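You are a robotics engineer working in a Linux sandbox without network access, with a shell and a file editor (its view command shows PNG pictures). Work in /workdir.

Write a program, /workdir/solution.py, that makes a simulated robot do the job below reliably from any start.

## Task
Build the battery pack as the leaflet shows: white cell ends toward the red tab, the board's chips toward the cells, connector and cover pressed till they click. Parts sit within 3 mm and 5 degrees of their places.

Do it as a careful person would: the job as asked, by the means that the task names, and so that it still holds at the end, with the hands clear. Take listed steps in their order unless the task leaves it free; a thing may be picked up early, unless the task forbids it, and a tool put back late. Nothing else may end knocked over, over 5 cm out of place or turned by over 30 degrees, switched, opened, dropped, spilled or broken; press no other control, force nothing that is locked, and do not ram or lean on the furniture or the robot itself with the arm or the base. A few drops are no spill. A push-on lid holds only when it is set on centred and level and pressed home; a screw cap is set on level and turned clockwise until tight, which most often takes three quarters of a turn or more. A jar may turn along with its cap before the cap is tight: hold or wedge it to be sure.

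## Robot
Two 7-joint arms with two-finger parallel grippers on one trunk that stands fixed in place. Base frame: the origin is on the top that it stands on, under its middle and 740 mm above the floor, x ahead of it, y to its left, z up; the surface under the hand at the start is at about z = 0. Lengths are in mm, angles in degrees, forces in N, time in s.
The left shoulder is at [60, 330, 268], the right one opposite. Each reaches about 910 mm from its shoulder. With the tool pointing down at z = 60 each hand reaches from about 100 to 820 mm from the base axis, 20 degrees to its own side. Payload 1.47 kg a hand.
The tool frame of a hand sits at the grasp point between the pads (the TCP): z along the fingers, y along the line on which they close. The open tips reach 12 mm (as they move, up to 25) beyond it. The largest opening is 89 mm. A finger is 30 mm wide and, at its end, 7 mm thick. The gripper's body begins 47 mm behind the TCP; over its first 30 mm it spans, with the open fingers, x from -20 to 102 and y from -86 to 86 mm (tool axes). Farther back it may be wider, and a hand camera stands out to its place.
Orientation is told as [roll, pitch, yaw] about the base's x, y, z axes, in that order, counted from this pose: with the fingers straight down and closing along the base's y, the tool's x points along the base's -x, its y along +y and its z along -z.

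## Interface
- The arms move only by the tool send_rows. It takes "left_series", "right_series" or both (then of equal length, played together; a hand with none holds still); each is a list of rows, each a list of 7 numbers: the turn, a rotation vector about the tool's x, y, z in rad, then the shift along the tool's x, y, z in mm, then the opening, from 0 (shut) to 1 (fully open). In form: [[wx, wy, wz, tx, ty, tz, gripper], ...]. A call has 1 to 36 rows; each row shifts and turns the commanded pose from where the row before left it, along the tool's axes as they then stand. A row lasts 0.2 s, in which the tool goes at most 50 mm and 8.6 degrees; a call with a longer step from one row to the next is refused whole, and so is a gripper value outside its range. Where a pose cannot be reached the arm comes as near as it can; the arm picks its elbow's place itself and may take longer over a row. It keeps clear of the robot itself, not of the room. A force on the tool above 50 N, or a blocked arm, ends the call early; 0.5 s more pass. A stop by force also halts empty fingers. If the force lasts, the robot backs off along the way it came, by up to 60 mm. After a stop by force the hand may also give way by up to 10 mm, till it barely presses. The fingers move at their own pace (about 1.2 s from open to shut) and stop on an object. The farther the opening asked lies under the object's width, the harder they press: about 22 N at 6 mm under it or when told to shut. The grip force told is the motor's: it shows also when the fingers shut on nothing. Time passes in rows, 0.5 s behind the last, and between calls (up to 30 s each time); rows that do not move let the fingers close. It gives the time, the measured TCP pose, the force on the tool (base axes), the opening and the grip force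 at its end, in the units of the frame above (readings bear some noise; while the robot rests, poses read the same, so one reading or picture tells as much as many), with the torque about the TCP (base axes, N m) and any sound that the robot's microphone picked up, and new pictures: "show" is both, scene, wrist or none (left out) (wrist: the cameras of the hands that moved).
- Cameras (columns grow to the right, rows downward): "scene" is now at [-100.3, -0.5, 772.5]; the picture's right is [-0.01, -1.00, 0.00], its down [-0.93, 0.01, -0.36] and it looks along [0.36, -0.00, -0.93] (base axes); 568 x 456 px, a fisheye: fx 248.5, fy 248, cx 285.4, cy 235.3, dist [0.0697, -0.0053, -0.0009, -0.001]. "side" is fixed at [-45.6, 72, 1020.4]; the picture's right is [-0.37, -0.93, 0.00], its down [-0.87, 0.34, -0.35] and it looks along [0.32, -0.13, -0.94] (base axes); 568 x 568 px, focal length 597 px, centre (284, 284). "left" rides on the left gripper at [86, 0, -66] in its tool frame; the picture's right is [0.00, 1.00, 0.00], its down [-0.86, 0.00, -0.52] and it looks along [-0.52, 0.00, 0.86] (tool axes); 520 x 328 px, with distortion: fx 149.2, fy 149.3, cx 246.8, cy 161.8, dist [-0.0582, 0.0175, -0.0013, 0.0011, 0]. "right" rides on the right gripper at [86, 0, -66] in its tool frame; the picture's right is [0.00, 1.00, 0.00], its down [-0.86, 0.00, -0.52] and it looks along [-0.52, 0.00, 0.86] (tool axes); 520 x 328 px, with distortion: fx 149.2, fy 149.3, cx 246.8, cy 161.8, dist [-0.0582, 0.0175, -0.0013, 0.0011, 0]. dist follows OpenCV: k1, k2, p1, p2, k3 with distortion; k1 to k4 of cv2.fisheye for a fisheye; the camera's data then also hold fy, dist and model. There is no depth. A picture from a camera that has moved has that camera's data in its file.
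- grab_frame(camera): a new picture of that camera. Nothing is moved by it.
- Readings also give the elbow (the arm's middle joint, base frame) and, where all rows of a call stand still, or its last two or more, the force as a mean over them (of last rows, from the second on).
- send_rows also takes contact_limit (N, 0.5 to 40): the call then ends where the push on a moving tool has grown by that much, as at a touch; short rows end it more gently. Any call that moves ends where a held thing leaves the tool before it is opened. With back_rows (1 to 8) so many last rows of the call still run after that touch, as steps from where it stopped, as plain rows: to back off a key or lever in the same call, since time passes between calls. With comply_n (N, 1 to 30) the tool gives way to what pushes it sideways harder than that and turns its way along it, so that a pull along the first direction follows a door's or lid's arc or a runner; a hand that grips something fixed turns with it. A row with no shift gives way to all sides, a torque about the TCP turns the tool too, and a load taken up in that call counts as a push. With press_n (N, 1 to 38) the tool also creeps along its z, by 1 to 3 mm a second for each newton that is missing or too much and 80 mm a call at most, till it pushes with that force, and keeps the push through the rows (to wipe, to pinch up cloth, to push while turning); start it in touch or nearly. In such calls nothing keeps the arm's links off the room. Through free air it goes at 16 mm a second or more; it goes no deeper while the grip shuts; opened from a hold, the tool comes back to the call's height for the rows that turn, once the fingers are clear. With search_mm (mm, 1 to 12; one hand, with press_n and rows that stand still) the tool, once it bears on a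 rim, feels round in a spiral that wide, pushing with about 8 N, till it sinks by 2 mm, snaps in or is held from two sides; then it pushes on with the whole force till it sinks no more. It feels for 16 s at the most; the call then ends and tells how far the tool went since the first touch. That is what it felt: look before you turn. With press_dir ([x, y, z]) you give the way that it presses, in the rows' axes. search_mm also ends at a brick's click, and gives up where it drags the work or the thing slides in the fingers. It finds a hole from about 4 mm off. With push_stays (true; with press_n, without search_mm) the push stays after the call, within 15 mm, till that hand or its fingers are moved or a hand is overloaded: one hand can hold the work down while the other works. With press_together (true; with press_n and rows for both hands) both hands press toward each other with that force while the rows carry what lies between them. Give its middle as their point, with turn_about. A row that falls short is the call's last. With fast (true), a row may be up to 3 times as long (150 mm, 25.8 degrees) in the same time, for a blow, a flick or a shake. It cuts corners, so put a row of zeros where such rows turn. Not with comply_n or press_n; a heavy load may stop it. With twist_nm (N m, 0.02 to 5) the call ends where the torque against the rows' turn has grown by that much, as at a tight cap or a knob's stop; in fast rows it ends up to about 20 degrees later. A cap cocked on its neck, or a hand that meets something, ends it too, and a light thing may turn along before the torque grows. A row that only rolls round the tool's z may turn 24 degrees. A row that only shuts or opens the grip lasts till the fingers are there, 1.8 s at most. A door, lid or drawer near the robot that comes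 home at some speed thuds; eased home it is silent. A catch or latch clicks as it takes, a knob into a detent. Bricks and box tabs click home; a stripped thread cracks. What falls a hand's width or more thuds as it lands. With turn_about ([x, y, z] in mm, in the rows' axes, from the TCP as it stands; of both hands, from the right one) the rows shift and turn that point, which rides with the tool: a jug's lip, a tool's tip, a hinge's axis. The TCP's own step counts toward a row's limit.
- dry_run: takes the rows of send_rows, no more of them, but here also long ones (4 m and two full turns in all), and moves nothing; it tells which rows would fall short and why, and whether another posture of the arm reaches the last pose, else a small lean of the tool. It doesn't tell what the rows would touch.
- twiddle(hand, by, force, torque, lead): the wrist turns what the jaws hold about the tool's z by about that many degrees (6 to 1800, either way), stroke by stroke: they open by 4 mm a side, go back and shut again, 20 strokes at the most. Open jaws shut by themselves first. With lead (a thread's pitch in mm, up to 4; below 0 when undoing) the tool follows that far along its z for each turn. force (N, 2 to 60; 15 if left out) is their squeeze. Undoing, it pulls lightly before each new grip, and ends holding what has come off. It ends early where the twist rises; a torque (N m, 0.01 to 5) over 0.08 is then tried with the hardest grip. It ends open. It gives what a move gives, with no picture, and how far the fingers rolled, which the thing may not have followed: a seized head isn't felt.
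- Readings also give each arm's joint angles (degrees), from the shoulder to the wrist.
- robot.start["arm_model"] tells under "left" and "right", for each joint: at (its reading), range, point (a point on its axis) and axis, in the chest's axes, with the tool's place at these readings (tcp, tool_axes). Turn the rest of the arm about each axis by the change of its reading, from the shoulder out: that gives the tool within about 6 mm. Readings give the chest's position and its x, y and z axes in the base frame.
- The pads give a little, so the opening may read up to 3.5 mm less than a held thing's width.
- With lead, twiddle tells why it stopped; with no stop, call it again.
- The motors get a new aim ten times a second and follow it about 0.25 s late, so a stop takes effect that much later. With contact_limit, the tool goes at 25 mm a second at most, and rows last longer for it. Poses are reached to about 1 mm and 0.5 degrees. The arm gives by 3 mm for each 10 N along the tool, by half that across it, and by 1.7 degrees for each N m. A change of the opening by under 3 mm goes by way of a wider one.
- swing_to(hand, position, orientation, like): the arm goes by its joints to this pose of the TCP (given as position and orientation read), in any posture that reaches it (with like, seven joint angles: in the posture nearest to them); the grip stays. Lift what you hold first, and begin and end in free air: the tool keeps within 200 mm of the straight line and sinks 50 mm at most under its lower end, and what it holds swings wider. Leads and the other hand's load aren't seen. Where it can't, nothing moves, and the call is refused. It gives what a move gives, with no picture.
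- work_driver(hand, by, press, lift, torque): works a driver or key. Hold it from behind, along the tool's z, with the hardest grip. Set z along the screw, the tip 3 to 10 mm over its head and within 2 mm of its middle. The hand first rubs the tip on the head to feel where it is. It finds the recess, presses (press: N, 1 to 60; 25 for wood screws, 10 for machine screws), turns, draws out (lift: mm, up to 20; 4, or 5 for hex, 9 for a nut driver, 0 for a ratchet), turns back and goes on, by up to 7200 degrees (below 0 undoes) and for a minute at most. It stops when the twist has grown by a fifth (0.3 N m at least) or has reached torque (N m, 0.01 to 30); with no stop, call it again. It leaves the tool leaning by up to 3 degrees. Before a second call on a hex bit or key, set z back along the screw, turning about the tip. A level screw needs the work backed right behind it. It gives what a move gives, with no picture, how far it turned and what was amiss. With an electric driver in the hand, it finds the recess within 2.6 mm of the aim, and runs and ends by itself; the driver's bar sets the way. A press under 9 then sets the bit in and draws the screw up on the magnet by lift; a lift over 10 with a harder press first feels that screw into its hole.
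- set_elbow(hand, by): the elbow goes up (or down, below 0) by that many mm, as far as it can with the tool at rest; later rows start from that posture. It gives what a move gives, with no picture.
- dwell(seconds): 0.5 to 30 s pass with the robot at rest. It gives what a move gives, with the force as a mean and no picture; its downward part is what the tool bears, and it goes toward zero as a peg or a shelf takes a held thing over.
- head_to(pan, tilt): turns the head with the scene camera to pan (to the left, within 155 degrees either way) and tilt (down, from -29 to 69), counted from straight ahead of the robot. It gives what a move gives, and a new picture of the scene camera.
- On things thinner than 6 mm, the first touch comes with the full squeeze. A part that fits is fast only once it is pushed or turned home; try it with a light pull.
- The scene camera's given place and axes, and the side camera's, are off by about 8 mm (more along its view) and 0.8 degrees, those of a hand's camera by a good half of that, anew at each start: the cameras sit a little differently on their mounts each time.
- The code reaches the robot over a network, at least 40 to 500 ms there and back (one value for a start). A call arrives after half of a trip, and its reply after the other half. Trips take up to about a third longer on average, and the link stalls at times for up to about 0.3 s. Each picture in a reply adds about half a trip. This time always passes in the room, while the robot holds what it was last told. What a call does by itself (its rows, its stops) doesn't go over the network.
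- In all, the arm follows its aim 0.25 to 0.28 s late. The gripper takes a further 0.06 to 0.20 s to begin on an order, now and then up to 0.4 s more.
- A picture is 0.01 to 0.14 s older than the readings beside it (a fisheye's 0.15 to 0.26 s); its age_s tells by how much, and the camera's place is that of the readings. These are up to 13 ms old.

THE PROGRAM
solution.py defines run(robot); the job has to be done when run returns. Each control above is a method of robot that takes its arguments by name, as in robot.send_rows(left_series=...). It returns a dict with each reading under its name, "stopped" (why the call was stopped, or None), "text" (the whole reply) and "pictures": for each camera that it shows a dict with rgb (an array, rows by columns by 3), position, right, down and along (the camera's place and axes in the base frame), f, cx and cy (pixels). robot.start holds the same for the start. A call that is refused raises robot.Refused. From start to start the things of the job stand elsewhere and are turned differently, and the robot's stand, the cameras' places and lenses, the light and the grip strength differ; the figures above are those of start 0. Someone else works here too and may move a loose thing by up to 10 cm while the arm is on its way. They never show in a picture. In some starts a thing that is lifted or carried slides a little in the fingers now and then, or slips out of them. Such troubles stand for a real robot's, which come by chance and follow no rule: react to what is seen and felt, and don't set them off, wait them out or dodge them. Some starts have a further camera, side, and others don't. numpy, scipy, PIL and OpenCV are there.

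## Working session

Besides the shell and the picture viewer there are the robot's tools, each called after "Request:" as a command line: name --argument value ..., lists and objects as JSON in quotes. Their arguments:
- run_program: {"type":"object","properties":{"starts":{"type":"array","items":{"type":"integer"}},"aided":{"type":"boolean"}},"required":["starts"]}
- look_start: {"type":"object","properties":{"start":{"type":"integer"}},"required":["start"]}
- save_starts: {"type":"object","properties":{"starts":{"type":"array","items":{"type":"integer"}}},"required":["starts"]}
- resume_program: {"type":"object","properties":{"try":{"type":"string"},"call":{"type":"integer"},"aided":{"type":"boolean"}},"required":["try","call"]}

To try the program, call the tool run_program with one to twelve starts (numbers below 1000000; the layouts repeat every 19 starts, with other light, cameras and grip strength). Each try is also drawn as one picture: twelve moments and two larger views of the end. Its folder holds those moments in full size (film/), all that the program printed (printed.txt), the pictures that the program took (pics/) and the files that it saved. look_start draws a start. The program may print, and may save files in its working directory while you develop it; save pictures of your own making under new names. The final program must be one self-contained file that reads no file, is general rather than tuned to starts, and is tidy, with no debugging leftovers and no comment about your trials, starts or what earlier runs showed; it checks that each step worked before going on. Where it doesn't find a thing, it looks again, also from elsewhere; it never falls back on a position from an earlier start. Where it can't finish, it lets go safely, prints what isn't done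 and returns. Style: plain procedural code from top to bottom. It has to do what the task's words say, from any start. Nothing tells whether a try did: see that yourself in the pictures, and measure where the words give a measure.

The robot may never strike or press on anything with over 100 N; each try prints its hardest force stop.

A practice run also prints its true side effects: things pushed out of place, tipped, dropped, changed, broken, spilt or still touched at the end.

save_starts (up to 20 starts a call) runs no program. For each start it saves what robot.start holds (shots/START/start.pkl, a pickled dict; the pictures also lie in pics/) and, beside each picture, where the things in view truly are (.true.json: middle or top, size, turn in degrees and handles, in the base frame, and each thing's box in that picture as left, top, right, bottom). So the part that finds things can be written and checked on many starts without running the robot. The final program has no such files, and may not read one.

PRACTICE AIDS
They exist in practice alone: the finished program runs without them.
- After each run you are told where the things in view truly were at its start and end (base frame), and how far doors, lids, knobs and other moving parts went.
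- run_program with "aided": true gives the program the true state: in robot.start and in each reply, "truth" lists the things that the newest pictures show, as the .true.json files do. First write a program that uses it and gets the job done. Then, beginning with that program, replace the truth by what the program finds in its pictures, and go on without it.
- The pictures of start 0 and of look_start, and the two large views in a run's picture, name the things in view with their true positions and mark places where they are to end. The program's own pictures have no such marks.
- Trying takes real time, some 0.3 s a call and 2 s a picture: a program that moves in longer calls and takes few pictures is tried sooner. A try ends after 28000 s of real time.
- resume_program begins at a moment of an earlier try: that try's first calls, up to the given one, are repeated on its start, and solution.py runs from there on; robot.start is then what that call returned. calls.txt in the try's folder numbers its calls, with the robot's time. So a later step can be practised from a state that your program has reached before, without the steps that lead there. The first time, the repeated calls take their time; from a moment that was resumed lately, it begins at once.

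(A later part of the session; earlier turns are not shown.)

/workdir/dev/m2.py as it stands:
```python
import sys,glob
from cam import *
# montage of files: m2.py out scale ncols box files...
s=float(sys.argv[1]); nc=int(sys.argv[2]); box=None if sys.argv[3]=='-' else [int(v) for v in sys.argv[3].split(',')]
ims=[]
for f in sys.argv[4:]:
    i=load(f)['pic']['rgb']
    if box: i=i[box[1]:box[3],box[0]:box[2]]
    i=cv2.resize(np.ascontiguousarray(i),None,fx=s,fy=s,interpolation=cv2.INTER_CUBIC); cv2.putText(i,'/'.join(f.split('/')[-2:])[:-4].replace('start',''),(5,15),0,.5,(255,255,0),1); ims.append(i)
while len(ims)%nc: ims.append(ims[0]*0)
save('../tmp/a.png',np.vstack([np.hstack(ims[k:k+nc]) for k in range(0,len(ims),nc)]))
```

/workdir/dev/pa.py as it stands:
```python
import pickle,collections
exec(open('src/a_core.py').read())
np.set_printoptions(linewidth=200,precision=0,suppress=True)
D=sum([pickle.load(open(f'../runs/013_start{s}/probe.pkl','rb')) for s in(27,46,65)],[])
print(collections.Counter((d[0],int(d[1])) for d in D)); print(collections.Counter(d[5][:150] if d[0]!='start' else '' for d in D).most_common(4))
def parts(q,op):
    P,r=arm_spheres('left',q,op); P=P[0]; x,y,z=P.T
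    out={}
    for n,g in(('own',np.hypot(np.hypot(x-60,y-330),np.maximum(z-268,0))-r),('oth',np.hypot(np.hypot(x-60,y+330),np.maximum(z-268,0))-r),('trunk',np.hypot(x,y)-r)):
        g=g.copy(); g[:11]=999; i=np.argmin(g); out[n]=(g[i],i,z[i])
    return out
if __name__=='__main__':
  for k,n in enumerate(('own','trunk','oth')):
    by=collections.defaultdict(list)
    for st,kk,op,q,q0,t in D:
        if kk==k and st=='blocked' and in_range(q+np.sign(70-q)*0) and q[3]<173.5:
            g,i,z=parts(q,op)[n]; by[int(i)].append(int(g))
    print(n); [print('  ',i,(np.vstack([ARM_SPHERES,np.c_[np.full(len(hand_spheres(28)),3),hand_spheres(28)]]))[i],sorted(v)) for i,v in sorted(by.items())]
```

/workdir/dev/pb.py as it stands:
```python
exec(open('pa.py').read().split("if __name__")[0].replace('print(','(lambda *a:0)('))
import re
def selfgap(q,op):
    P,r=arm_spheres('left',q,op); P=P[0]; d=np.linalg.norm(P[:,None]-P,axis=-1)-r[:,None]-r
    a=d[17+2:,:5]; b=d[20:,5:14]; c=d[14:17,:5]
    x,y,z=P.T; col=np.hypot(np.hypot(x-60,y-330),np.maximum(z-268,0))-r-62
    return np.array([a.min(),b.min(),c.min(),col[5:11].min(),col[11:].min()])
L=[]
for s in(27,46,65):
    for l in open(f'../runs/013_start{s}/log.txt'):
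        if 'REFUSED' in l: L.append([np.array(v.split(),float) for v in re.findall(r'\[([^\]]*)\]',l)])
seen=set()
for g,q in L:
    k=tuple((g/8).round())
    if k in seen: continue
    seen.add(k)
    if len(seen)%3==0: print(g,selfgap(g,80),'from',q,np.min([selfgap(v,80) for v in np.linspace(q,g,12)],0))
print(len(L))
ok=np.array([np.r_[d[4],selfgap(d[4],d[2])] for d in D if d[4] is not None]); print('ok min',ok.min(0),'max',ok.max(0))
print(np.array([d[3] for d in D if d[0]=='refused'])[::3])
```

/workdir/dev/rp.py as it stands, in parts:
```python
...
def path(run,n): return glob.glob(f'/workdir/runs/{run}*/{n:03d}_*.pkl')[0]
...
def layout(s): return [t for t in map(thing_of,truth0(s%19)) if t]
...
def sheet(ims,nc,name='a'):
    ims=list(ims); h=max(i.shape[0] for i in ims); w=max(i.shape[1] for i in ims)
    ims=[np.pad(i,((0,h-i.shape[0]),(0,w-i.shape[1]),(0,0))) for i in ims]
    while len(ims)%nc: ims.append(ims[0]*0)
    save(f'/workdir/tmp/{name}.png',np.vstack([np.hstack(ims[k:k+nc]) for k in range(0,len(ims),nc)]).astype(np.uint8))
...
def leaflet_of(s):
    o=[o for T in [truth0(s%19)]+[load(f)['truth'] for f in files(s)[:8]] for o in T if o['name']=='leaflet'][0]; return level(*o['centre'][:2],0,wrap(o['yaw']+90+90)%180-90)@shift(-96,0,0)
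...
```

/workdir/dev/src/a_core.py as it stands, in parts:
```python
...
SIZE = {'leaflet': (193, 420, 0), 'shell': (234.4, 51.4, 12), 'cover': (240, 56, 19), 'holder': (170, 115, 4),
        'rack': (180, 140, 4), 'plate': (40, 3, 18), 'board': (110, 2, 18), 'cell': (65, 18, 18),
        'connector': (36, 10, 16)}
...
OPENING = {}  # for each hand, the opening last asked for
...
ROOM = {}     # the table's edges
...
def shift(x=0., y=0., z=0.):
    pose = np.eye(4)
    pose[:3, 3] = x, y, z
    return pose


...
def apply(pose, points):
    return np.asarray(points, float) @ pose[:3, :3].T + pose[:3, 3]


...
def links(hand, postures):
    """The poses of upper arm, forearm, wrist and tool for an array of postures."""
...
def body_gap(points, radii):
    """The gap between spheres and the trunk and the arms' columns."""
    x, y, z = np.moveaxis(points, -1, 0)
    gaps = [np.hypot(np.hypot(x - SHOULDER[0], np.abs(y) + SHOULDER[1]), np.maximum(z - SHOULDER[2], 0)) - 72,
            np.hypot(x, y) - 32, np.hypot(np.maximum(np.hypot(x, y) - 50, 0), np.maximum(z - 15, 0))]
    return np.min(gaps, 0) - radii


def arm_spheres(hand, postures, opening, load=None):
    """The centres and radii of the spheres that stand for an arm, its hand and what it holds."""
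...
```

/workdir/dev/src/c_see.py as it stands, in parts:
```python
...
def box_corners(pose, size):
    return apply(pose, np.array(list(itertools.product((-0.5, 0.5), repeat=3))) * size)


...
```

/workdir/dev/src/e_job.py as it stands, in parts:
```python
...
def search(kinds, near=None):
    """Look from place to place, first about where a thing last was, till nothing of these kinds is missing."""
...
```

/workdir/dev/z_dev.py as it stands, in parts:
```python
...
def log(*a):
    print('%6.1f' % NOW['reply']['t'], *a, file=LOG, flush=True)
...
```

```bash
cd /workdir/dev; cat rp.py ed.py chk.py lg.py lg2.py; ls /workdir /workdir/tries 2>/dev/null | head -80; nproc; df -h /workdir | tail -1
```

```text
"""replay helpers: restore the program's state at a logged picture"""
import sys,glob,re,time,os,pickle; sys.path.insert(0,'/workdir/dev')
from cam import load,save
from layouts import truth as truth0
D='/workdir/dev/'
exec(compile(''.join(open(f).read() for f in sorted(glob.glob(D+'src/*.py'))),'sol','exec'),globals())
np.set_printoptions(linewidth=200,precision=1,suppress=True)
KIND={'battery shell':'shell','battery cell':'cell','battery cover':'cover','connector block':'connector','contact plate':'plate','protection board':'board','slotted plate holder':'holder','ribbed cell holder':'rack'}
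def thing_of(o):
    k=KIND.get(o['name'])
    if not k: return None
    P=level(*o['centre'],o['yaw'])
    if k=='shell': P=P@shift(-8.5,-11.2,0)
    if k=='plate' and o['size'][0]<o['size'][1]: P=P@turn('z',90)
    if k in('holder','rack'): P=at_height(P,2)
    return {'kind':k,'pose':P}
def pp(P): return '(%.1f %.1f %.1f|%.1f)'%(*P[:3,3],heading(P[:3,0]))
def path(run,n): return glob.glob(f'/workdir/runs/{run}*/{n:03d}_*.pkl')[0]
def at(run,n):
    f=path(run,n); d=load(f); NOW.update(reply=d['read'],hand=d['cam'] if d['cam'] in HANDS else 'right',clicks=0)
    for g,s in zip((THINGS,LOAD,ROOM,MOUNT,TINT,HELD,AIM,OPENING,BARRED),pickle.loads(d['state'])):
        g.clear(); g.extend(s) if isinstance(g,list) else g.update(s)
    v=view_of(d['cam'],d['pic']); v['file']=f; v['truth']=[t for t in map(thing_of,d['truth'] or []) if t]; return v
def layout(s): return [t for t in map(thing_of,truth0(s%19)) if t]
COL={'table':(90,130,200),'green':(0,220,0),'red':(255,0,0),'navy':(0,0,255),'pale':(255,255,200),'dark':(0,0,0)}
def layer_image(v): return np.clip(sum(v['layers'][k][...,None]*np.array(c) for k,c in COL.items()),0,255).astype(np.uint8)
def sheet(ims,nc,name='a'):
    ims=list(ims); h=max(i.shape[0] for i in ims); w=max(i.shape[1] for i in ims)
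    ims=[np.pad(i,((0,h-i.shape[0]),(0,w-i.shape[1]),(0,0))) for i in ims]
    while len(ims)%nc: ims.append(ims[0]*0)
    save(f'/workdir/tmp/{name}.png',np.vstack([np.hstack(ims[k:k+nc]) for k in range(0,len(ims),nc)]).astype(np.uint8))
def wire(im,v,pose,size,s,col):
    C=box_corners(pose,size)
    for a,b in itertools.combinations(range(8),2):
        if bin(a^b).count('1')==1:
            L=np.linspace(C[a],C[b],12)
            if apply(inverse(v['pose']),L)[:,2].min()>5: cv2.polylines(im,[((project(v,L)+.5)*s*8-4).astype(np.int32)],False,col,1,cv2.LINE_AA,3)
def draw(v,things=None,s=1,around=None,r=60,col=(255,255,0),layers=False):
    im=cv2.resize(layer_image(v) if layers else v['rgb'].astype(np.uint8),None,fx=s,fy=s,interpolation=cv2.INTER_CUBIC)
    for t in THINGS if things is None else things:
        for p,z in boxes_of(t): wire(im,v,p,z,s,col)
    if around is not None:
        x,y=(project(v,np.array(around,float))*s).astype(int); R=int(r*s); im=np.pad(im,((3*R,3*R),(3*R,3*R),(0,0)))[y+2*R:y+4*R,x+2*R:x+4*R].copy()
    cv2.putText(im,re.sub(r'.*start|\.pkl','',v['file']),(5,15),0,.5,(255,0,255),1); return im
STARTS=tuple(int(re.search(r"\d+",os.path.basename(f))[0]) for f in sorted(glob.glob("/workdir/tmp/mount*.pkl")))
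def files(s,tag='*',run='012'): return sorted(glob.glob(f'/workdir/runs/{run}_start{s}/[0-9][0-9][0-9]_{tag}.pkl'))
def old_world(s):
    THINGS.clear(); MOUNT.clear(); TINT.clear(); HELD.clear(); LOAD.update(holder=list(SLOTS),shell=[]); OPENING.update(left=88,right=88)
    ROOM.update(right=-560,left=560,back=-50,front=700); MOUNT.update(load(f'/workdir/tmp/mount{s}.pkl')[0])
def old(f):
    d=load(f); NOW['reply']=d['read']; HELD.clear()
    for h,(k,P) in d['held'].items(): HELD[h]=({'kind':k},P)
    v=view_of(d['cam'],d['pic']); v['truth']=[t for t in map(thing_of,d['truth']) if t]; v['file']=f; return v
def leaflet_of(s):
    o=[o for T in [truth0(s%19)]+[load(f)['truth'] for f in files(s)[:8]] for o in T if o['name']=='leaflet'][0]; return level(*o['centre'][:2],0,wrap(o['yaw']+90+90)%180-90)@shift(-96,0,0)
def marks(im,v,t,s,reach=1):
    P,N=edge_marks(v,t,reach,screens(t['kind'])); W=apply(t['pose'],P); e=np.sum(apply(inverse(v['pose']),W)*N,1)
    for p,x in zip(project(v,W),e): cv2.circle(im,tuple(((p+.5)*s).astype(int)),1,(255,0,255) if np.isnan(x) else (255,255,0) if abs(x)<.8 else (255,0,0),-1)
    return im
def sub(f,a,b,n=1):
    p='/workdir/dev/'+(f if f.endswith('.py') else 'src/'+{'a':'a_core','b':'b_move','c':'c_see','d':'d_plan','e':'e_job'}[f]+'.py'); s=open(p).read()
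    assert s.count(a)>=1,(f,a[:60]); assert n==0 or s.count(a)==n,(f,a[:60],s.count(a)); open(p,'w').write(s.replace(a,b))
"""judge the tries of a run from the logs (the tool's reply holds the true end state)"""
import sys,glob,re
for f in sorted(glob.glob(f'/workdir/runs/{sys.argv[1]}*/log.txt'),key=lambda f:int(re.search(r'start(\d+)',f)[1])):
    s=int(re.search(r'start(\d+)',f)[1]); L=open(f).read()
    print(f'{s}(L{s%19}) done {len(re.findall("fill DONE",L))} setbacks {L.count("SETBACK")} t {L.strip().splitlines()[-1].split()[0]}',open(f.replace('log.txt','printed.txt')).read()[-100:].strip(),end=' | ')
print()
import sys,re,glob
pat=sys.argv[2]; n=int(sys.argv[3]) if len(sys.argv)>3 else 6; w=int(sys.argv[4]) if len(sys.argv)>4 else 170
for f in sorted(glob.glob(f'/workdir/runs/{sys.argv[1]}*/log.txt'),key=lambda f:int(re.search(r'start(\d+)',f)[1])):
    s=re.search(r'start(\d+)',f)[1]; seen=set(); k=0
    for l in open(f):
        if not re.search(pat,l): continue
        l=re.sub(r'\[[^\]]*\]',lambda m:re.sub(r'-?\d+\.\d*',lambda v:'%.0f'%float(v[0]),m[0]) if m[0].count('.')>4 else m[0],l)
        l=re.sub(r'(\.\d)\d+',r'\1',re.sub(r' +',' ',l)).strip().replace('[ ','[').replace(' ]',']'); key=l.split(' ',1)[1][:48]
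        if key in seen: continue
        seen.add(key); k+=1
        if k<=n: print(f'{s}(L{int(s)%19})',l[:w])
import sys,re,glob
f=glob.glob(f'/workdir/runs/{sys.argv[1]}*/log.txt')[0]; a,b=float(sys.argv[2]),float(sys.argv[3]); skip=sys.argv[4] if len(sys.argv)>4 else 'swing off'; last=None
for l in open(f):
    if not a<=float(l.split()[0])<=b or re.search(skip,l): continue
    l=re.sub(r'\[[^\]]*\]',lambda m:re.sub(r'-?\d+\.\d*',lambda v:'%.0f'%float(v[0]),m[0]) if m[0].count('.')>4 else m[0],l)
    l=re.sub(r'(\.\d)\d+',r'\1',re.sub(r' +',' ',l)).strip().replace('[ ','[').replace(' ]',']').replace('swing_to it found no way there; nothing moved ','')
    k=l.split(' ',1)[1]
    if k!=last: print(l[:150])
    last=k
/workdir:
dev
pics
runs
shots
solution.py
start0
tmp
2
/dev/vda        252G  3.7G   78G   5% /
```

View /workdir/start0/pics/000_scene.png

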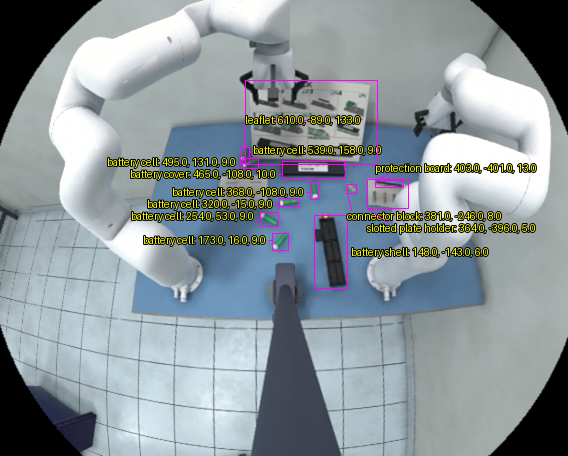

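```bash
cd /workdir/dev; export OMP_NUM_THREADS=1; cat > lay.py <<'E'
from rp import *
ims=[]
for L in range(19):
    im=np.full((300,400,3),235,np.uint8)
    def px(p): return (int((600-p[1])/3),int((750-p[0])/3))
    for s in (1,-1): cv2.circle(im,px((60,330*s)),24,(120,120,120),-1)
    cv2.circle(im,px((0,0)),17,(120,120,120),-1)
    T=layout(L)
    try: T.append({'kind':'leaflet','pose':leaflet_of(L)})
    except Exception as e: pass
    for t in T:
        C=box_corners(t['pose']@(shift(96) if t['kind']=='leaflet' else np.eye(4)),SIZE[t['kind']])[[0,2,6,4]]
        col={'shell':(0,0,0),'cover':(90,60,20),'holder':(200,200,150),'rack':(150,200,200),'cell':(0,160,0),'connector':(255,0,0),'plate':(100,100,100),'board':(0,0,255),'leaflet':(255,255,255)}[t['kind']]
        cv2.fillPoly(im,[np.array([px(c) for c in C])],col)
    for t in T:
        if t['kind'] in('cell','plate','board','connector'):
            C=box_corners(t['pose'],SIZE[t['kind']])[[0,2,6,4]]; cv2.fillPoly(im,[np.array([px(c) for c in C])],{'cell':(0,160,0),'connector':(255,0,0),'plate':(100,100,100),'board':(0,0,255)}[t['kind']])
        if t['kind']=='shell': cv2.circle(im,px(apply(t['pose'],[126,0,0])),4,(255,0,0),-1)
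    cv2.putText(im,'L%d'%L,(5,20),0,.7,(255,0,255),2); cv2.rectangle(im,(0,0),(399,299),(0,0,0))
    ims.append(im[:280])
sheet(ims,4,'lay')
E
python3 lay.py
```

```text
(no output)
```

View /workdir/tmp/lay.png

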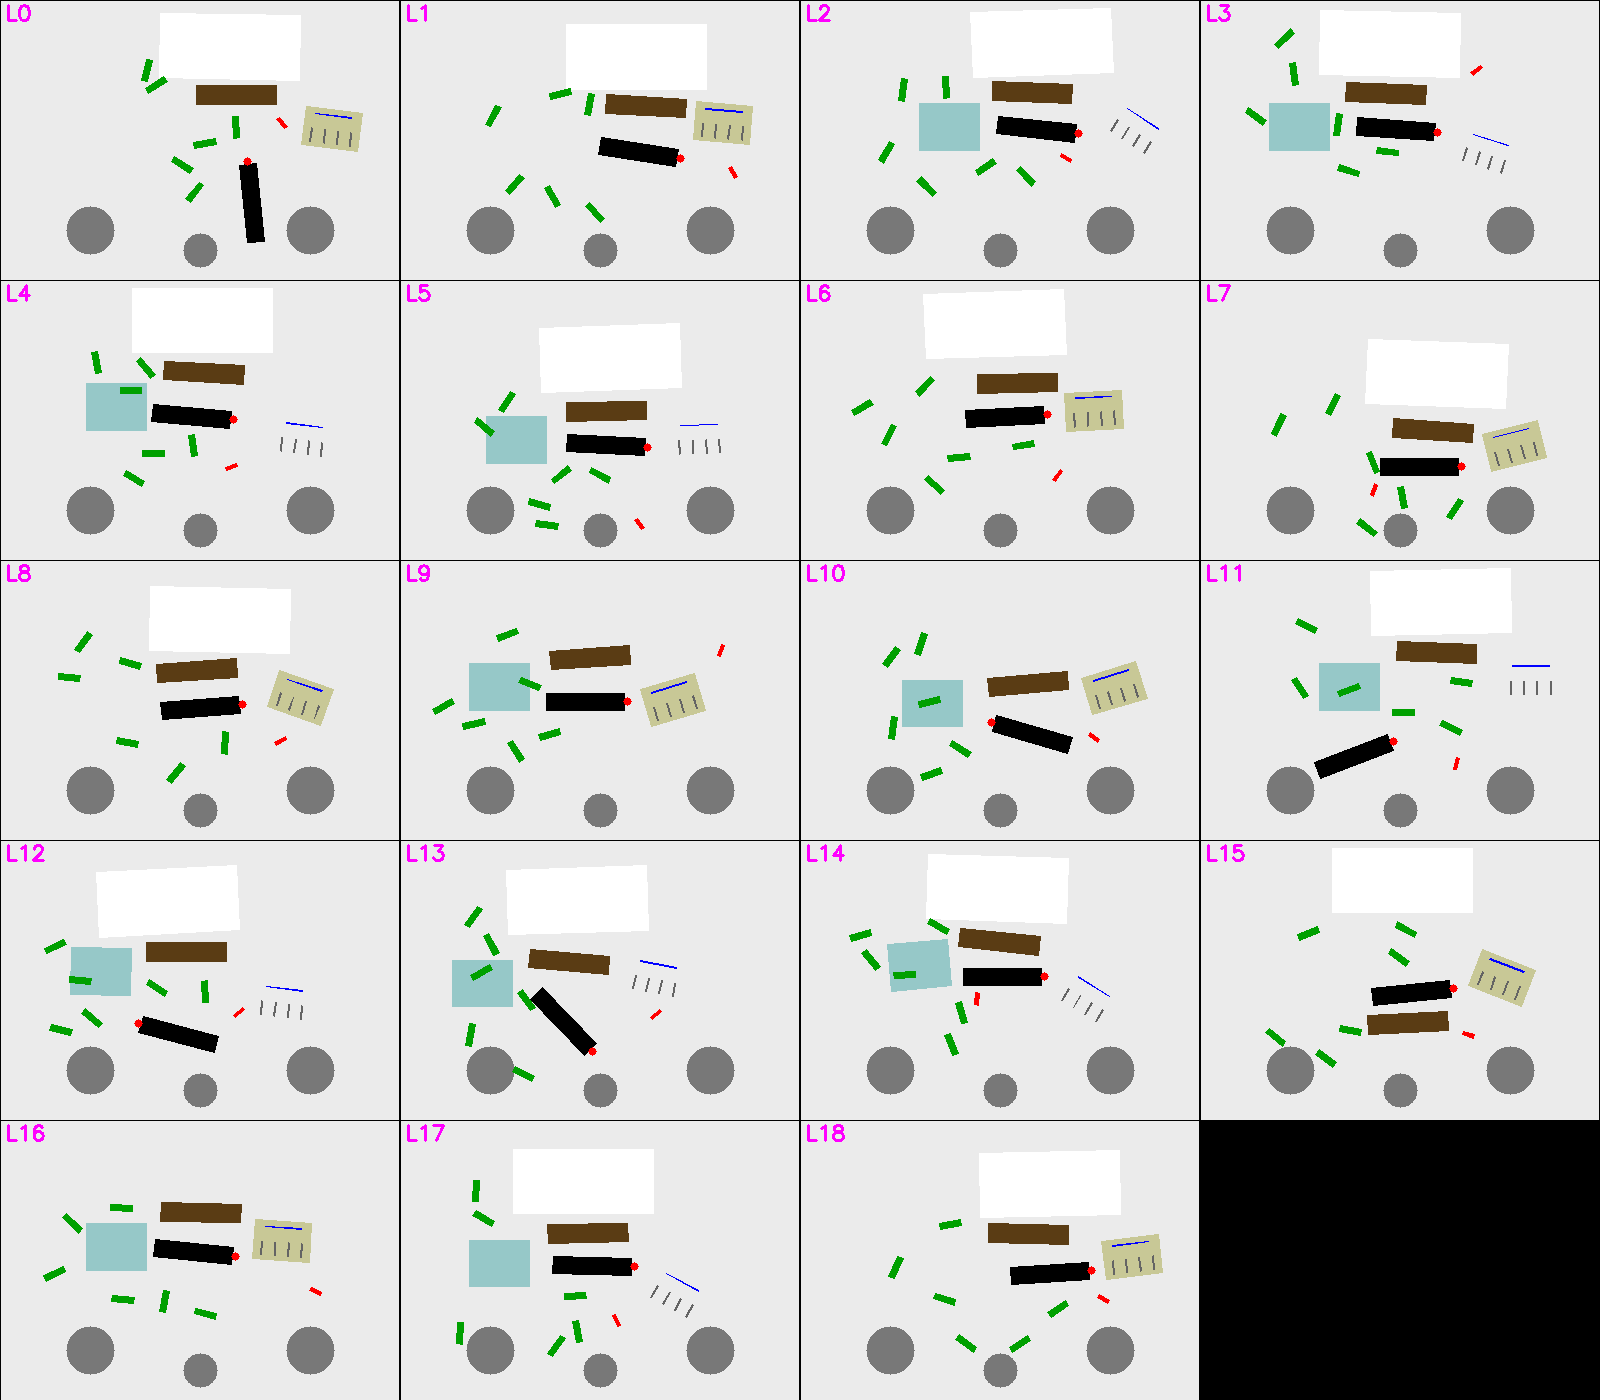

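```bash
cd /workdir/runs; ls | tr '\n' ' ' | cut -c1-1500; echo; ls 017_start83* | head -5; head -c 900 017_start83*/calls.txt; echo; cat 01[5-7]*/log.txt | grep REFUSED | sed 's/^ *[0-9.]* //; s/\[.*//' | sort | uniq -c
```

```text
002_start9 003_start9 004_start9 005_start9 006_start9 007_start9 008_start9 009_start28 010_start28 011_start104 011_start123 011_start142 011_start161 011_start47 011_start66 011_start85 011_start9 012_start19 012_start20 012_start24 012_start26 012_start29 012_start30 012_start31 012_start32 012_start33 012_start34 012_start36 012_start37 013_start27 013_start46 013_start65 015_start22 016_start59 016_start60 016_start61 016_start63 016_start67 016_start70 017_start103 017_start76 017_start77 017_start81 017_start83 017_start87 017_start88 017_start89 017_start90 017_start91 017_start93 017_start94 

001_scene.pkl
002_right.pkl
003_left.pkl
004_scene.pkl
005_right.pkl
1 1.6 s head_to
2 5.2 s swing_to
3 7.1 s swing_to
4 8.4 s head_to
5 24.7 s swing_to
6 25.8 s send_rows
7 29.4 s swing_to
8 30.4 s send_rows
9 32.1 s swing_to
10 33.2 s send_rows
11 34.9 s swing_to
12 36.0 s send_rows
13 38.8 s swing_to
14 39.8 s send_rows
15 42.4 s swing_to
16 43.4 s send_rows
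17 45.1 s swing_to
18 46.2 s send_rows
19 48.8 s swing_to
20 49.9 s send_rows
21 51.8 s swing_to
22 52.8 s send_rows
23 58.5 s swing_to
24 61.0 s swing_to
25 62.0 s send_rows
26 64.6 s swing_to
27 65.7 s send_rows
28 68.6 s swing_to
29 69.7 s send_rows
30 71.8 s swing_to
31 72.8 s send_rows
32 75.3 s swing_to
33 76.3 s send_rows
34 78.2 s swing_to
35 79.2 s send_rows
36 82.0 s swing_to
37 83.1 s send_rows
38 85.0 s swing_to
39 86.1 s send_rows
40 95.9 s swing_to
41 98.0 s swing_to
42 99.1 s send_rows
43 105.9 s swing_to
44 107.3 s swing_to
45 108.3 s send_rows
46 114.2 s swing_to
47 115.2 s send_ro
    372 REFUSED swing_to it found no way there; nothing moved 
```

```bash
cd /workdir/dev; cat ex7.py | head -60; wc -l ex9.py pa.py pb.py pc.py mock.py m2.py; head -30 pc.py
```

```text
def run(robot):
    NOW.update(robot=robot, reply=robot.start, hand='right')
    for hand in HANDS: AIM[hand], OPENING[hand] = tool(hand), 88.5
    first_look()
    for hand in HANDS: park(hand)
    survey(); rng=np.random.default_rng(int(abs(robot.start['left_position'][0]*10+robot.start['right_wrist_force'][0]*1000+robot.start['left_wrist_force'][1]*70000)))
    out=[]; h='left'; n=0
    while n<110:
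        k=rng.integers(3); c=np.array([(60,330),(0,0),(60,-330)][k],float)
        a=rng.uniform(*[(-150,100),(-70,110),(10,120)][k]); u=np.array([math.cos(math.radians(a)),math.sin(math.radians(a)),0])
        R=turn('z',rng.uniform(0,360))@turn('y',rng.choice([0,0,0,25,-25,40,-40]))@DOWN; z=rng.uniform(55,80); op=rng.choice([16,28,80])
        q=None
        for r in range(110,260,10):
            P=shift(*c,z)@shift(*(u*r))@R; f=approach(h,P,op)
            if f and f[0]<14 and gaps_of(h,f[1],op)[0,1]>45: q=f[1]; break
        if q is None: continue
        n+=1
        try: set_opening(h,op); travel(h,q)
        except Setback:
            out.append(('refused',k,op,q,None,'')); park(h); continue
        move(h,P)
        if apart(tool(h),P)>3: out.append(('start',k,op,posture_of(h),None,NOW['reply']['text'])); continue
        for j in range(9):
            move(h,shift(*(-u*10))@AIM[h],step=5)
            if apart(tool(h),shift(*(-u*10*(j+1)))@P)>3: break
        out.append(('blocked' if j<8 else 'free',k,op,posture_of(h),q,extra(NOW['reply'])))
        pickle.dump(out,open('probe.pkl','wb'))
        move(h,shift(*(u*5))@AIM[h]); AIM[h]=tool(h) if apart(tool(h),AIM[h])>3 else AIM[h]; move(h,P)
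        log('back',apart(tool(h),P))
def extra(r):
    t=r['text'].split('\n'); i=[k for k,l in enumerate(t) if l.startswith('head pan')][0]
    return ' | '.join(l for l in t[i+1:] if not l.startswith(('truth',)))[:400]
  106 ex9.py
   18 pa.py
   20 pb.py
   19 pc.py
   39 mock.py
   11 m2.py
  213 total
exec(open('pa.py').read().split("if __name__")[0].replace('print(','(lambda *a:0)('))
C=np.array([(60,330),(0,0),(60,-330)],float)
B=[d for d in D if d[0]=='blocked' and d[3][3]<173.5 and in_range(d[3])]; F=[d for d in D if d[0]=='free']
def sph(p,op):
    tip,half=tip_reach(op),op/2
    s=[(x,side*(half+y),tip-z,1.5) for side in(1,-1) for x in(-13.5,13.5) for y,z in((1.5,1.5),(5.5,1.5),(11,22))]
    s+=[(0,side*(half*p[0]+p[1]),p[2],p[3]) for side in(1,-1)]+[(0,y*p[4],-105,p[5]) for y in(1,-1)]+[(p[6],y*p[7],p[8],p[9]) for y in(1,-1)]+[(0,0,z,p[10]) for z in(-150,-200,-255)]
    return np.array(s)
def gap(p,d):
    s=sph(p,d[2]); T=links('left',d[3])[0]; P=np.vstack([apply(T[3],s[:,:3]),apply(T[2],ARM_SPHERES[14:17,1:4]),apply(T[1],ARM_SPHERES[11:14,1:4])]); r=np.r_[s[:,3],[p[11]]*6]; k=d[1]
    h=np.hypot(*(P[:,:2]-C[k]).T); top=p[14] if k==1 else 268
    return (np.hypot(h,np.maximum(P[:,2]-top,0))-r-(p[13] if k==1 else p[12])).min()
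p0=np.array([.67,36,-62,20,22,38,80,20,-72,25,45,48,76,40,200.]); sd=np.array([.3,10,10,8,10,10,15,10,15,10,6,8,10,10,150])
def res(p): return np.r_[[gap(p,d)/3 for d in B],[min(gap(p,d),0)/3 for d in F],(p-p0)/sd]
r=least_squares(res,p0,loss='cauchy',x_scale=sd); p=r.x; np.set_printoptions(precision=1); print(p)
for k in range(3): print(k,np.sort([round(gap(p,d)) for d in B if d[1]==k])[::2])
print(np.sort([round(gap(p,d)) for d in F])[:15])
for d in B:
    if gap(p,d)>14: print(d[1],d[2],d[3].round(),round(gap(p,d)))
```

```bash
cd /workdir/dev; export OMP_NUM_THREADS=1; cat > rf.py <<'E'
from rp import *
R=[]
for f in sorted(glob.glob('/workdir/runs/01[2-9]*/log.txt')+glob.glob('/workdir/runs/02*/log.txt')):
    for l in open(f):
        if 'REFUSED' in l:
            m=re.findall(r'\[([^\]]*)\]',l)
            if len(m)==2 and len(m[0].split())==7: R.append((re.search(r'(\d+_start\d+)',f)[1],np.array(m[1].split(),float),np.array(m[0].split(),float)))
if __name__=='__main__':
    print(len(R)); seen=[]
    from collections import Counter
    for r,a,b in R:
        for s in seen:
            if s[0]==r and np.abs(s[1]-a).max()<3: s[2].append(b); break
        else: seen.append([r,a,[b]])
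    for r,a,bs in seen:
        print(r[4:],a.astype(int),len(bs),bs[0].astype(int))
E
python3 rf.py | sed 's/  */ /g' | cut -c1-110 | head -70
```

```text
543
start19 [ 34 -6 2 126 0 60 127] 1 [-12 -79 65 155 49 105 136]
start19 [ 34 -15 3 125 0 69 127] 3 [-12 -79 65 155 49 105 136]
start20 [-111 -44 66 162 -126 -53 56] 4 [-41 -30 33 162 -63 -9 2]
start20 [-113 -48 67 163 -124 -56 50] 4 [-42 -31 33 162 -62 -10 0]
start20 [-111 -44 66 162 -126 -53 50] 4 [-41 -30 33 161 -63 -9 0]
start24 [ 36 -2 8 106 -2 76 -6] 1 [ 77 20 11 117 -5 42 -72]
start24 [ 65 10 0 125 0 44 -39] 1 [ 77 20 11 117 -5 42 -72]
start24 [ 69 10 7 125 -1 44 -55] 38 [ 77 20 11 117 -5 42 -72]
start24 [ 19 50 105 157 120 -59 -40] 1 [ 31 35 86 161 111 -70 -58]
start26 [ -51 -53 54 111 -125 -64 -75] 4 [ 2 -21 27 118 -63 -9 -106]
start29 [51 0 2 85 7 80 64] 1 [ 85 28 -5 104 16 54 141]
start31 [55 10 22 82 -3 92 0] 1 [ 73 14 0 125 0 39 -91]
start27 [ -36 -50 75 161 -117 -56 39] 1 [-123 -36 55 165 -137 -46 89]
start27 [ -87 -47 81 152 -124 -65 67] 3 [-123 -36 55 165 -137 -46 89]
start27 [-68 -50 32 165 -57 -56 -15] 3 [-122 -55 67 164 -120 -62 -18]
start27 [-105 -72 50 165 -102 -75 -27] 1 [-122 -55 67 164 -120 -62 -18]
start27 [ -68 -28 93 136 -104 -31 47] 4 [ -99 -36 55 165 -137 -46 98]
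start27 [ -19 -50 73 164 -117 -56 81] 1 [ 17 -28 55 171 -30 -18 50]
start27 [ 15 -24 2 170 37 -20 2] 2 [ 42 -5 67 167 100 -43 -3]
start27 [ -10 -29 45 149 -129 -41 10] 2 [ 8 -44 62 165 -128 -53 44]
start27 [ -14 -17 46 157 -135 -41 22] 1 [ 8 -44 62 165 -128 -53 44]
start27 [ -12 -25 43 154 -137 -51 24] 1 [ 8 -44 62 165 -128 -53 44]
start27 [-41 -51 29 165 -60 -57 -3] 1 [ -13 -55 67 165 -120 -61 28]
start27 [ -16 -57 72 162 -103 -50 34] 1 [ -13 -55 67 165 -120 -61 28]
start27 [ -13 -57 63 158 -114 -55 41] 2 [ -13 -55 67 165 -120 -61 28]
start27 [-45 -30 27 130 -69 32 68] 1 [ -91 -36 55 165 -137 -46 94]
start27 [-102 -14 52 162 -119 -31 87] 1 [ -91 -36 55 165 -137 -46 94]
start27 [-100 -25 50 158 -124 -44 94] 1 [ -91 -36 55 165 -137 -46 94]
start27 [ -97 -31 45 154 -128 -52 101] 1 [ -91 -36 55 165 -137 -46 94]
start27 [ 32 -40 14 159 -84 31 102] 1 [ 24 -37 41 170 -124 -22 143]
start27 [ 23 -14 37 156 -107 4 117] 1 [ 24 -37 41 170 -124 -22 143]
start27 [ 19 -49 41 167 -127 -36 145] 1 [ 24 -37 41 170 -124 -22 143]
start27 [-12 -44 49 146 -94 -15 44] 4 [ -18 -52 67 164 -122 -59 16]
start27 [ 32 6 26 155 -138 -32 -143] 1 [ -40 -52 67 164 -122 -59 14]
start27 [ 17 -27 43 128 -157 -73 -88] 2 [ -40 -52 67 164 -122 -59 14]
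start27 [ -19 -53 67 153 -130 -61 -29] 1 [ -40 -52 67 164 -122 -59 14]
start46 [-10 3 42 133 -68 -7 18] 1 [ -65 -34 55 164 -138 -45 104]
start46 [ -59 -24 46 166 -121 -32 83] 1 [ -65 -34 55 164 -138 -45 104]
start46 [ -59 -34 45 162 -127 -44 90] 2 [ -65 -34 55 164 -138 -45 104]
start46 [ -24 -24 84 162 -120 -56 7] 1 [ 3 -16 98 171 -91 -52 -21]
start46 [ 73 -50 -16 109 -105 -80 3] 4 [ 76 -58 -29 123 -49 -76 -2]
start46 [ 92 -68 15 136 -104 33 -37] 1 [ 50 -99 47 131 -87 -44 -8]
start46 [ 72 -76 38 150 -114 -17 -8] 3 [ 52 -81 62 162 -128 -66 22]
start46 [113 -26 31 173 -20 57 142] 1 [109 -34 24 162 -37 30 121]
start46 [135 -55 7 169 -45 8 125] 1 [ 47 -17 11 155 -141 -70 34]
start46 [ 30 -54 19 146 30 83 139] 1 [ 56 -92 56 162 38 88 141]
start46 [-33 -14 36 151 -82 5 28] 1 [-121 -36 55 165 -137 -46 87]
start46 [ -99 -26 31 167 -128 -32 74] 3 [-121 -36 55 165 -137 -46 87]
start46 [ -5 -14 45 152 -163 -38 25] 2 [ 55 4 43 170 -120 -42 7]
start46 [130 -13 31 166 135 -24 114] 4 [ 98 -37 24 129 69 27 113]
start65 [-88 -37 18 165 -72 -44 70] 3 [ -78 -36 55 165 -137 -46 132]
start65 [ -73 -27 60 154 -127 -53 113] 1 [ -78 -36 55 165 -137 -46 132]
start65 [ -10 -43 35 149 -136 -64 30] 1 [ -8 -44 62 165 -128 -53 63]
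start65 [ -24 -49 50 150 -141 -66 51] 1 [ -8 -44 62 165 -128 -53 63]
start65 [ -22 -50 46 145 -145 -72 53] 2 [ -8 -44 62 165 -128 -53 63]
start65 [ 6 -2 28 133 -63 11 75] 2 [ -65 -36 55 165 -137 -46 118]
start65 [ -38 -21 67 160 -117 -28 122] 2 [ -65 -36 55 165 -137 -46 118]
start65 [-15 -10 35 134 -53 -12 -10] 1 [-101 -54 70 167 -114 -71 61]
start65 [-70 -27 41 148 -95 -33 28] 1 [-134 -47 54 161 -136 -59 68]
start65 [-107 -36 66 136 -128 -49 58] 2 [-136 -40 61 164 -131 -50 66]
start65 [ 68 -11 -38 170 -121 -19 54] 1 [ -65 -36 55 165 -137 -46 83]
start65 [ 19 5 -10 147 -141 -27 72] 1 [ -65 -36 55 165 -137 -46 83]
start65 [ -37 -13 40 161 -130 -30 76] 2 [ -65 -36 55 165 -137 -46 83]
start65 [-19 -23 33 163 -59 10 65] 4 [ -99 -36 55 165 -137 -46 117]
start65 [-31 -38 45 171 -60 -2 133] 1 [ 6 -44 62 165 -128 -52 136]
start65 [ 3 -32 53 163 -103 -27 140] 1 [ 6 -44 62 165 -128 -52 136]
start65 [ 1 -41 51 158 -113 -38 151] 2 [ 6 -44 62 165 -128 -52 136]
start65 [ 22 -3 18 134 -57 7 1] 1 [ -46 -36 55 165 -137 -46 127]
start65 [ -48 -32 44 164 -123 -51 85] 1 [ -46 -36 55 165 -137 -46 127]
```

```bash
cd /workdir/dev; export OMP_NUM_THREADS=1; cat > rf2.py <<'E'
from rf import *
ROOM.update(right=-560,left=560,back=-50,front=700); OPENING.update(left=88,right=88)
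def feats(a,b):
    Q=np.linspace(a,b,21); T=links('right',Q)[:,3]; path=T[:,:3,3]
    P,r=arm_spheres('right',Q,50)
    hand=r>9; hand[:17]=False
    own=(np.linalg.norm(P[:,hand,None]-P[:,None,:11],axis=-1)-r[hand,None]-r[:11]).min((1,2))
    wr=(np.linalg.norm(P[:,14:17,None]-P[:,None,:4],axis=-1)-r[14:17,None]-r[:4]).min((1,2))
    body=body_gap(P[:,11:],r[11:]).min(1)
    stray=np.linalg.norm(path-np.linspace(path[0],path[-1],21),axis=1).max()
    return 'own %d/%d/%d wr %d/%d/%d body %d/%d/%d stray %d z %d/%d/%d'%(own[0],own.min(),own[-1],wr[0],wr.min(),wr[-1],body[0],body.min(),body[-1],stray,path[0,2],path[:,2].min(),path[-1,2])
if __name__=='__main__':
    seen=[]
    for r,a,b in R:
        if r[:3]<'015': continue
        for s in seen:
            if s[0]==r and np.abs(s[1]-a).max()<3: s[2].append(b); break
        else: seen.append([r,a,[b]])
    last=[]
    for r,a,bs in seen:
        if any(np.abs(l-bs[0]).max()<8 for l in last) and len(bs)<8: continue
        last.append(bs[0])
        print(r[9:],a.astype(int),len(bs),bs[0].astype(int),feats(a,bs[0]))
E
python3 rf2.py | sed 's/  */ /g; s/\[ /[/g' | head -60
```

```text
63 [82 24 0 110 0 44 124] 4 [82 23 0 112 0 44 126] own 250/249/249 wr 295/291/291 body 27/25/25 stray 0 z 77/77/78
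63 [71 55 1 57 0 66 13] 1 [59 25 24 112 -14 45 136] own 264/250/250 wr 360/289/289 body 57/28/34 stray 18 z 77/77/78
63 [51 0 1 144 0 35 50] 1 [40 31 45 111 -29 49 146] own 240/240/253 wr 205/205/285 body 141/34/34 stray 22 z 77/59/78
67 [46 -15 0 161 0 34 -118] 1 [86 28 -6 104 16 54 141] own 198/198/257 wr 134/134/302 body 102/22/22 stray 51 z 77/77/77
67 [82 10 0 125 0 44 130] 4 [63 29 19 104 1 53 151] own 249/249/256 wr 267/267/305 body 18/18/21 stray 2 z 112/78/78
67 [83 10 0 125 0 44 142] 3 [83 19 0 117 0 42 154] own 249/247/247 wr 267/267/282 body 16/16/17 stray 1 z 112/78/78
70 [113 -28 -63 158 -39 42 -142] 1 [8 -62 43 173 63 64 -86] own 171/117/119 wr 124/39/39 body 109/21/21 stray 82 z 77/77/129
70 [-5 -42 35 168 -53 -12 42] 4 [-53 -56 70 163 -118 -63 100] own 134/76/76 wr 64/64/90 body 48/48/73 stray 63 z 231/77/77
70 [-4 -38 34 167 -59 -9 48] 4 [-49 -47 68 161 -124 -56 106] own 136/77/77 wr 69/69/98 body 52/52/73 stray 57 z 207/77/77
70 [87 -42 -34 168 52 -12 -48] 4 [138 -56 -70 163 118 -63 -104] own 134/76/76 wr 63/63/90 body 47/47/73 stray 62 z 230/77/77
76 [56 -36 19 174 18 41 142] 1 [3 -83 68 172 68 85 4] own 114/89/95 wr 51/38/38 body 37/20/20 stray 27 z 77/77/77
77 [-113 -49 66 163 -123 -57 -127] 8 [-41 -32 33 162 -61 -11 -89] own 66/66/157 wr 90/88/93 body 34/34/76 stray 56 z 80/80/219
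77 [74 -51 -70 161 121 -59 22] 5 [39 -34 -21 161 67 -11 69] own 67/67/155 wr 97/94/96 body 42/42/78 stray 76 z 77/77/257
77 [62 -51 -76 153 109 -57 16] 4 [58 -34 -51 157 47 -11 -13] own 129/129/178 wr 139/124/124 body 121/107/109 stray 88 z 86/86/235
77 [58 -51 -68 149 117 -62 10] 1 [31 -34 -20 155 65 -13 -26] own 126/126/172 wr 159/128/128 body 127/111/111 stray 90 z 125/125/323
77 [54 -49 -57 140 129 -70 0] 1 [54 -33 -42 150 57 -17 69] own 119/119/168 wr 199/154/154 body 128/128/138 stray 97 z 204/204/314
77 [51 -44 -48 121 141 -83 -10] 1 [22 -32 -4 141 81 -23 50] own 119/119/158 wr 264/188/188 body 155/155/180 stray 89 z 324/324/459
77 [35 -31 -48 132 146 -68 0] 9 [14 -25 -3 146 84 -15 55] own 102/102/167 wr 233/167/167 body 103/103/151 stray 88 z 245/245/339
77 [21 -43 -60 140 127 -53 -7] 1 [7 -31 -9 150 74 -8 -38] own 132/132/177 wr 196/150/150 body 168/131/131 stray 100 z 184/184/345
77 [9 -50 -2 127 68 -78 -15] 1 [-32 -54 22 137 7 -76 -45] own 119/119/120 wr 240/228/228 body 222/134/134 stray 88 z 725/725/827
77 [81 -59 -74 159 115 -66 -122] 2 [73 -39 -57 160 46 -15 10] own 100/100/174 wr 110/106/111 body 93/86/96 stray 82 z 78/78/218
77 [48 -28 -62 160 126 -37 -85] 4 [57 -24 -51 160 52 0 29] own 91/91/182 wr 108/102/106 body 84/82/90 stray 77 z 71/71/142
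77 [18 -20 -44 162 144 -42 -44] 4 [0 -22 3 161 87 -1 30] own 57/57/138 wr 105/96/98 body 24/24/77 stray 80 z 83/83/170
77 [49 -21 -29 166 74 -12 -46] 6 [75 -21 -10 171 6 20 -49] own 122/122/162 wr 69/67/77 body 50/50/54 stray 87 z 118/70/70
81 [49 19 31 122 67 -30 35] 4 [52 58 72 99 120 -69 -3] own 152/122/122 wr 254/254/299 body 64/17/23 stray 54 z 210/73/77
81 [42 -77 41 158 40 94 21] 4 [47 -74 67 171 65 77 20] own 77/77/104 wr 124/44/44 body 25/18/24 stray 13 z 207/78/78
81 [-27 -52 44 151 -105 -40 -20] 67 [9 -30 22 152 -52 -3 -30] own 140/140/188 wr 146/142/145 body 96/96/129 stray 57 z 246/246/314
83 [-58 -52 67 104 -125 -75 -81] 1 [1 -38 33 136 -62 -19 -100] own 120/120/165 wr 291/208/208 body 32/22/106 stray 83 z 305/305/493
83 [-9 -30 40 129 -75 -30 -93] 75 [37 -8 12 154 -26 12 -103] own 150/150/215 wr 230/152/152 body 136/133/133 stray 82 z 464/125/125
88 [6 -11 33 118 -66 -3 5] 12 [-50 -62 74 160 -114 -69 -45] own 185/65/65 wr 262/104/104 body 178/38/38 stray 97 z 472/77/77
89 [25 1 20 106 -6 73 -12] 1 [48 27 42 118 -12 36 -145] own 267/241/241 wr 302/278/278 body 197/4/17 stray 64 z 280/77/77
89 [64 -15 1 125 0 70 -79] 8 [48 27 42 118 -12 36 -145] own 266/241/241 wr 268/268/278 body 73/17/17 stray 42 z 273/77/77
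89 [77 10 1 124 0 45 -117] 3 [64 23 26 118 1 35 -155] own 250/241/241 wr 268/268/280 body 41/16/16 stray 7 z 112/77/77
89 [36 28 47 113 -46 46 -118] 1 [26 50 70 115 -49 49 -121] own 249/249/251 wr 276/273/273 body 23/8/17 stray 20 z 102/68/77
89 [5 29 66 110 -24 72 -118] 1 [22 61 78 113 -61 58 -115] own 267/258/258 wr 290/273/273 body 158/17/17 stray 25 z 150/77/77
89 [46 -38 -17 174 -33 31 26] 1 [51 -80 70 170 52 94 -57] own 134/70/72 wr 43/43/52 body 31/31/35 stray 64 z 109/78/78
89 [55 -74 56 168 38 93 -52] 3 [55 -71 65 172 47 86 -51] own 59/59/75 wr 69/49/49 body 35/34/34 stray 1 z 117/77/77
91 [0 -24 0 95 0 110 -119] 1 [-82 -58 56 172 42 81 -26] own 221/85/85 wr 321/50/50 body 259/35/35 stray 82 z 498/77/77
91 [-78 -61 45 169 33 87 -23] 71 [-82 -58 56 172 42 81 -26] own 73/73/85 wr 69/50/50 body 38/35/35 stray 1 z 116/77/77
```

```bash
cd /workdir/dev; export OMP_NUM_THREADS=1; cat layouts.py | head -30; grep -h "swing off" /workdir/runs/01[5-7]*/log.txt | awk '{print int($4)}' | sort -n | uniq -c | tr '\n' ' '; echo; grep -h "swing off" /workdir/runs/01[5-7]*/log.txt | sed 's/  */ /g; s/\(\.[0-9]\)[0-9]*/\1/g' | cut -c1-140 | shuf -n 8 --random-source=/bin/ls; grep -h "measure_table" /workdir/runs/01[5-7]*/log.txt | awk 'NR%2==0' | cut -c22- | head -20; grep -h "move err" /workdir/runs/01[5-7]*/log.txt | sed 's/  */ /g; s/\(\.[0-9]\)[0-9]*/\1/g' | cut -c1-140 | head
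```

```text
import json,glob,numpy as np,cv2,pickle
def truth(s):
    T={}
    for f in sorted(glob.glob(f'/workdir/shots/{s}/pics/*.true.json')):
        for o in json.load(open(f))['things']: T[(o['name'],tuple(o['centre']))]=o
    return list(T.values())
if __name__=='__main__':
    ims=[]
    for s in range(19):
        im=np.full((250,400,3),255,np.uint8); k=0.3
        P=lambda x,y:(int(200-y*k),int(235-x*k))
        for o in truth(s):
            c=np.array(o['centre'][:2]); a=np.radians(o['yaw']); u=np.array([np.cos(a),np.sin(a)]); v=np.array([-u[1],u[0]]); L,W=o['size'][:2]
            col={'battery shell':(0,0,0),'battery cell':(0,160,0),'battery cover':(200,0,0),'connector block':(0,0,255),'leaflet':(150,150,150)}.get(o['name'],(0,140,200))
            cv2.polylines(im,[np.array([P(*(c+i*L/2*u+j*W/2*v)) for i,j in((1,1),(1,-1),(-1,-1),(-1,1))])],True,col,1)
            if o['name'] in('battery shell','battery cell','battery cover'): cv2.circle(im,P(*(c+L/2*u)),2,(0,0,255),-1)
        for x,y,r in((0,0,50),(60,330,62),(60,-330,62)): cv2.circle(im,P(x,y),int(r*k),(100,100,100),1)
        for y in (330,-330): cv2.circle(im,P(60,y),int(241*k),(220,220,220),1)
        cv2.putText(im,str(s),(5,20),0,.7,(0,0,0),2); cv2.rectangle(im,(0,0),(399,249),(0,0,0)); ims.append(im)
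        print(s,len(truth(s)),sorted(set(o['name'] for o in truth(s))-{'battery shell','battery cell','battery cover','connector block','leaflet','contact plate','protection board','slotted plate holder'}))
    ims.append(ims[0]*0)
    cv2.imwrite('../tmp/a.png',np.vstack([np.hstack(ims[i:i+4]) for i in range(0,20,4)]))
      1 0     232 3      74 4      56 5      34 6      25 7      23 8      13 9       8 10      11 11       6 12       3 13       2 15       2 17       2 18       1 19       1 20       1 24       1 47 
 752.6 swing off 4.0 [ 59.9 25.9 -0. 108.4 0. 45.7 -115.1] [ 56.2 25.9 4. 108.5 -2.2 45.7 -113.6] None
 62.4 swing off 13.4 [ 11.3 -1.3 45.4 151.1 -26. 11.9 -47.3] [ 24.6 -1. 31.9 151. -27.7 12.1 -46. ] None
 550.3 swing off 3.6 [-82.3 -64.3 48.3 168.7 35.6 89.8 -26.9] [-78.6 -61.2 45. 169.2 33.1 87.3 -23.8] None
 696.9 swing off 3.4 [ 86.3 -23.6 -0. 167.8 -0. 35.8 140.5] [ 83.4 -23.5 3.4 167.8 2.4 35.7 138.7] None
 706.4 swing off 10.4 [ 8.5 -3.6 -0. 125.1 -0. 58.5 53.5] [ 18.9 -3.5 -10.3 125. -0.6 58.6 53.8] None
 545.0 swing off 3.6 [-82.3 -64.3 48.3 168.7 35.6 89.8 -26.9] [-78.6 -61.2 45. 169.2 33.1 87.3 -23.8] None
 554.3 swing off 3.6 [-82.3 -64.3 48.3 168.7 35.6 89.8 -26.9] [-78.6 -61.2 45. 169.2 33.1 87.3 -23.8] None
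 434.3 swing off 3.0 [ 57.7 34.6 -0. 94.2 0. 51.2 -126. ] [ 55.3 34.7 3. 94. -2.1 51.5 -124.6] None
{'back': -48, 'front': 728, 'right': -568, 'left': 648}
{'back': -52, 'front': 716, 'right': -692, 'left': 500}
{'back': -48, 'front': 716, 'right': -572, 'left': 628}
{'back': -48, 'front': 712, 'right': -620, 'left': 580}
{'back': -56, 'front': 696, 'right': -608, 'left': 568}
{'back': -108, 'front': 668, 'right': -664, 'left': 560}
{'back': -96, 'front': 672, 'right': -508, 'left': 688}
{'back': -100, 'front': 668, 'right': -616, 'left': 596}
{'back': -56, 'front': 732, 'right': -716, 'left': 508}
{'back': -100, 'front': 676, 'right': -736, 'left': 472}
{'back': -164, 'front': 620, 'right': -628, 'left': 600}
{'back': -208, 'front': 548, 'right': -648, 'left': 540}
{'back': -40, 'front': 724, 'right': -668, 'left': 508}
{'back': -112, 'front': 652, 'right': -572, 'left': 632}
{'back': -100, 'front': 680, 'right': -524, 'left': 684}
{'back': -64, 'front': 684, 'right': -580, 'left': 604}
{'back': -56, 'front': 724, 'right': -640, 'left': 576}
{'back': -92, 'front': 676, 'right': -568, 'left': 624}
{'back': -108, 'front': 676, 'right': -708, 'left': 508}
 197.1 move err 3.0 d 9 [ 42.2 3.1 -8.3 149.3 0.7 27.7 29.4] [ 42.3 1.9 -8.2 149.4 0.2 28.7 30. ]
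 202.2 move err 2.5 d 9 [ 42. 3.2 -8. 149.1 1.4 27.8 28.9] [ 41.8 1.8 -8.2 149.4 0.6 28.9 29.2]
 207.1 move err 2.7 d 9 [ 41.7 3.1 -8. 149.3 1.2 27.8 28.7] [ 41.7 2.1 -8. 149.1 0.6 29. 29.3]
 217.2 move err 3.0 d 10 [ 41.5 3. -7.5 149.4 1.1 27.7 29.2] [ 41.2 2.4 -7.7 148.8 0.7 28.9 29.1]
 227.8 move err 3.3 d 12 [ 41.1 2.8 -7.1 149.8 0.9 27.3 29.2] [ 41. 0.8 -7.2 150. 0.1 29. 29.7]
 229.2 move err 3.2 d 23 [ 41. 0.8 -7.2 150. 0.1 29. 29.7] [ 40.8 -3.2 -7. 149.3 -0.8 33.7 30.5]
 245.2 move err 3.0 d 10 [ 38.8 3.2 -4.8 149.6 0.7 27. 29.9] [ 38.7 2. -4.7 149.2 0.8 29.1 29.6]
 250.3 move err 2.8 d 10 [ 38.6 3.5 -4.5 149. 1.2 27.9 29.1] [ 38.4 1.8 -4.7 149.5 0.4 28.6 29.5]
 255.5 move err 3.0 d 10 [ 38.4 3.2 -4.5 149.5 0.8 27.3 29.4] [ 38.3 1.9 -4.5 149.4 0.3 28.8 30.1]
 260.6 move err 3.1 d 11 [ 38.2 3.6 -4.2 149.2 0.9 27.2 29.9] [ 38.3 1.5 -4.2 150.1 -0.2 28.2 30.5]
```

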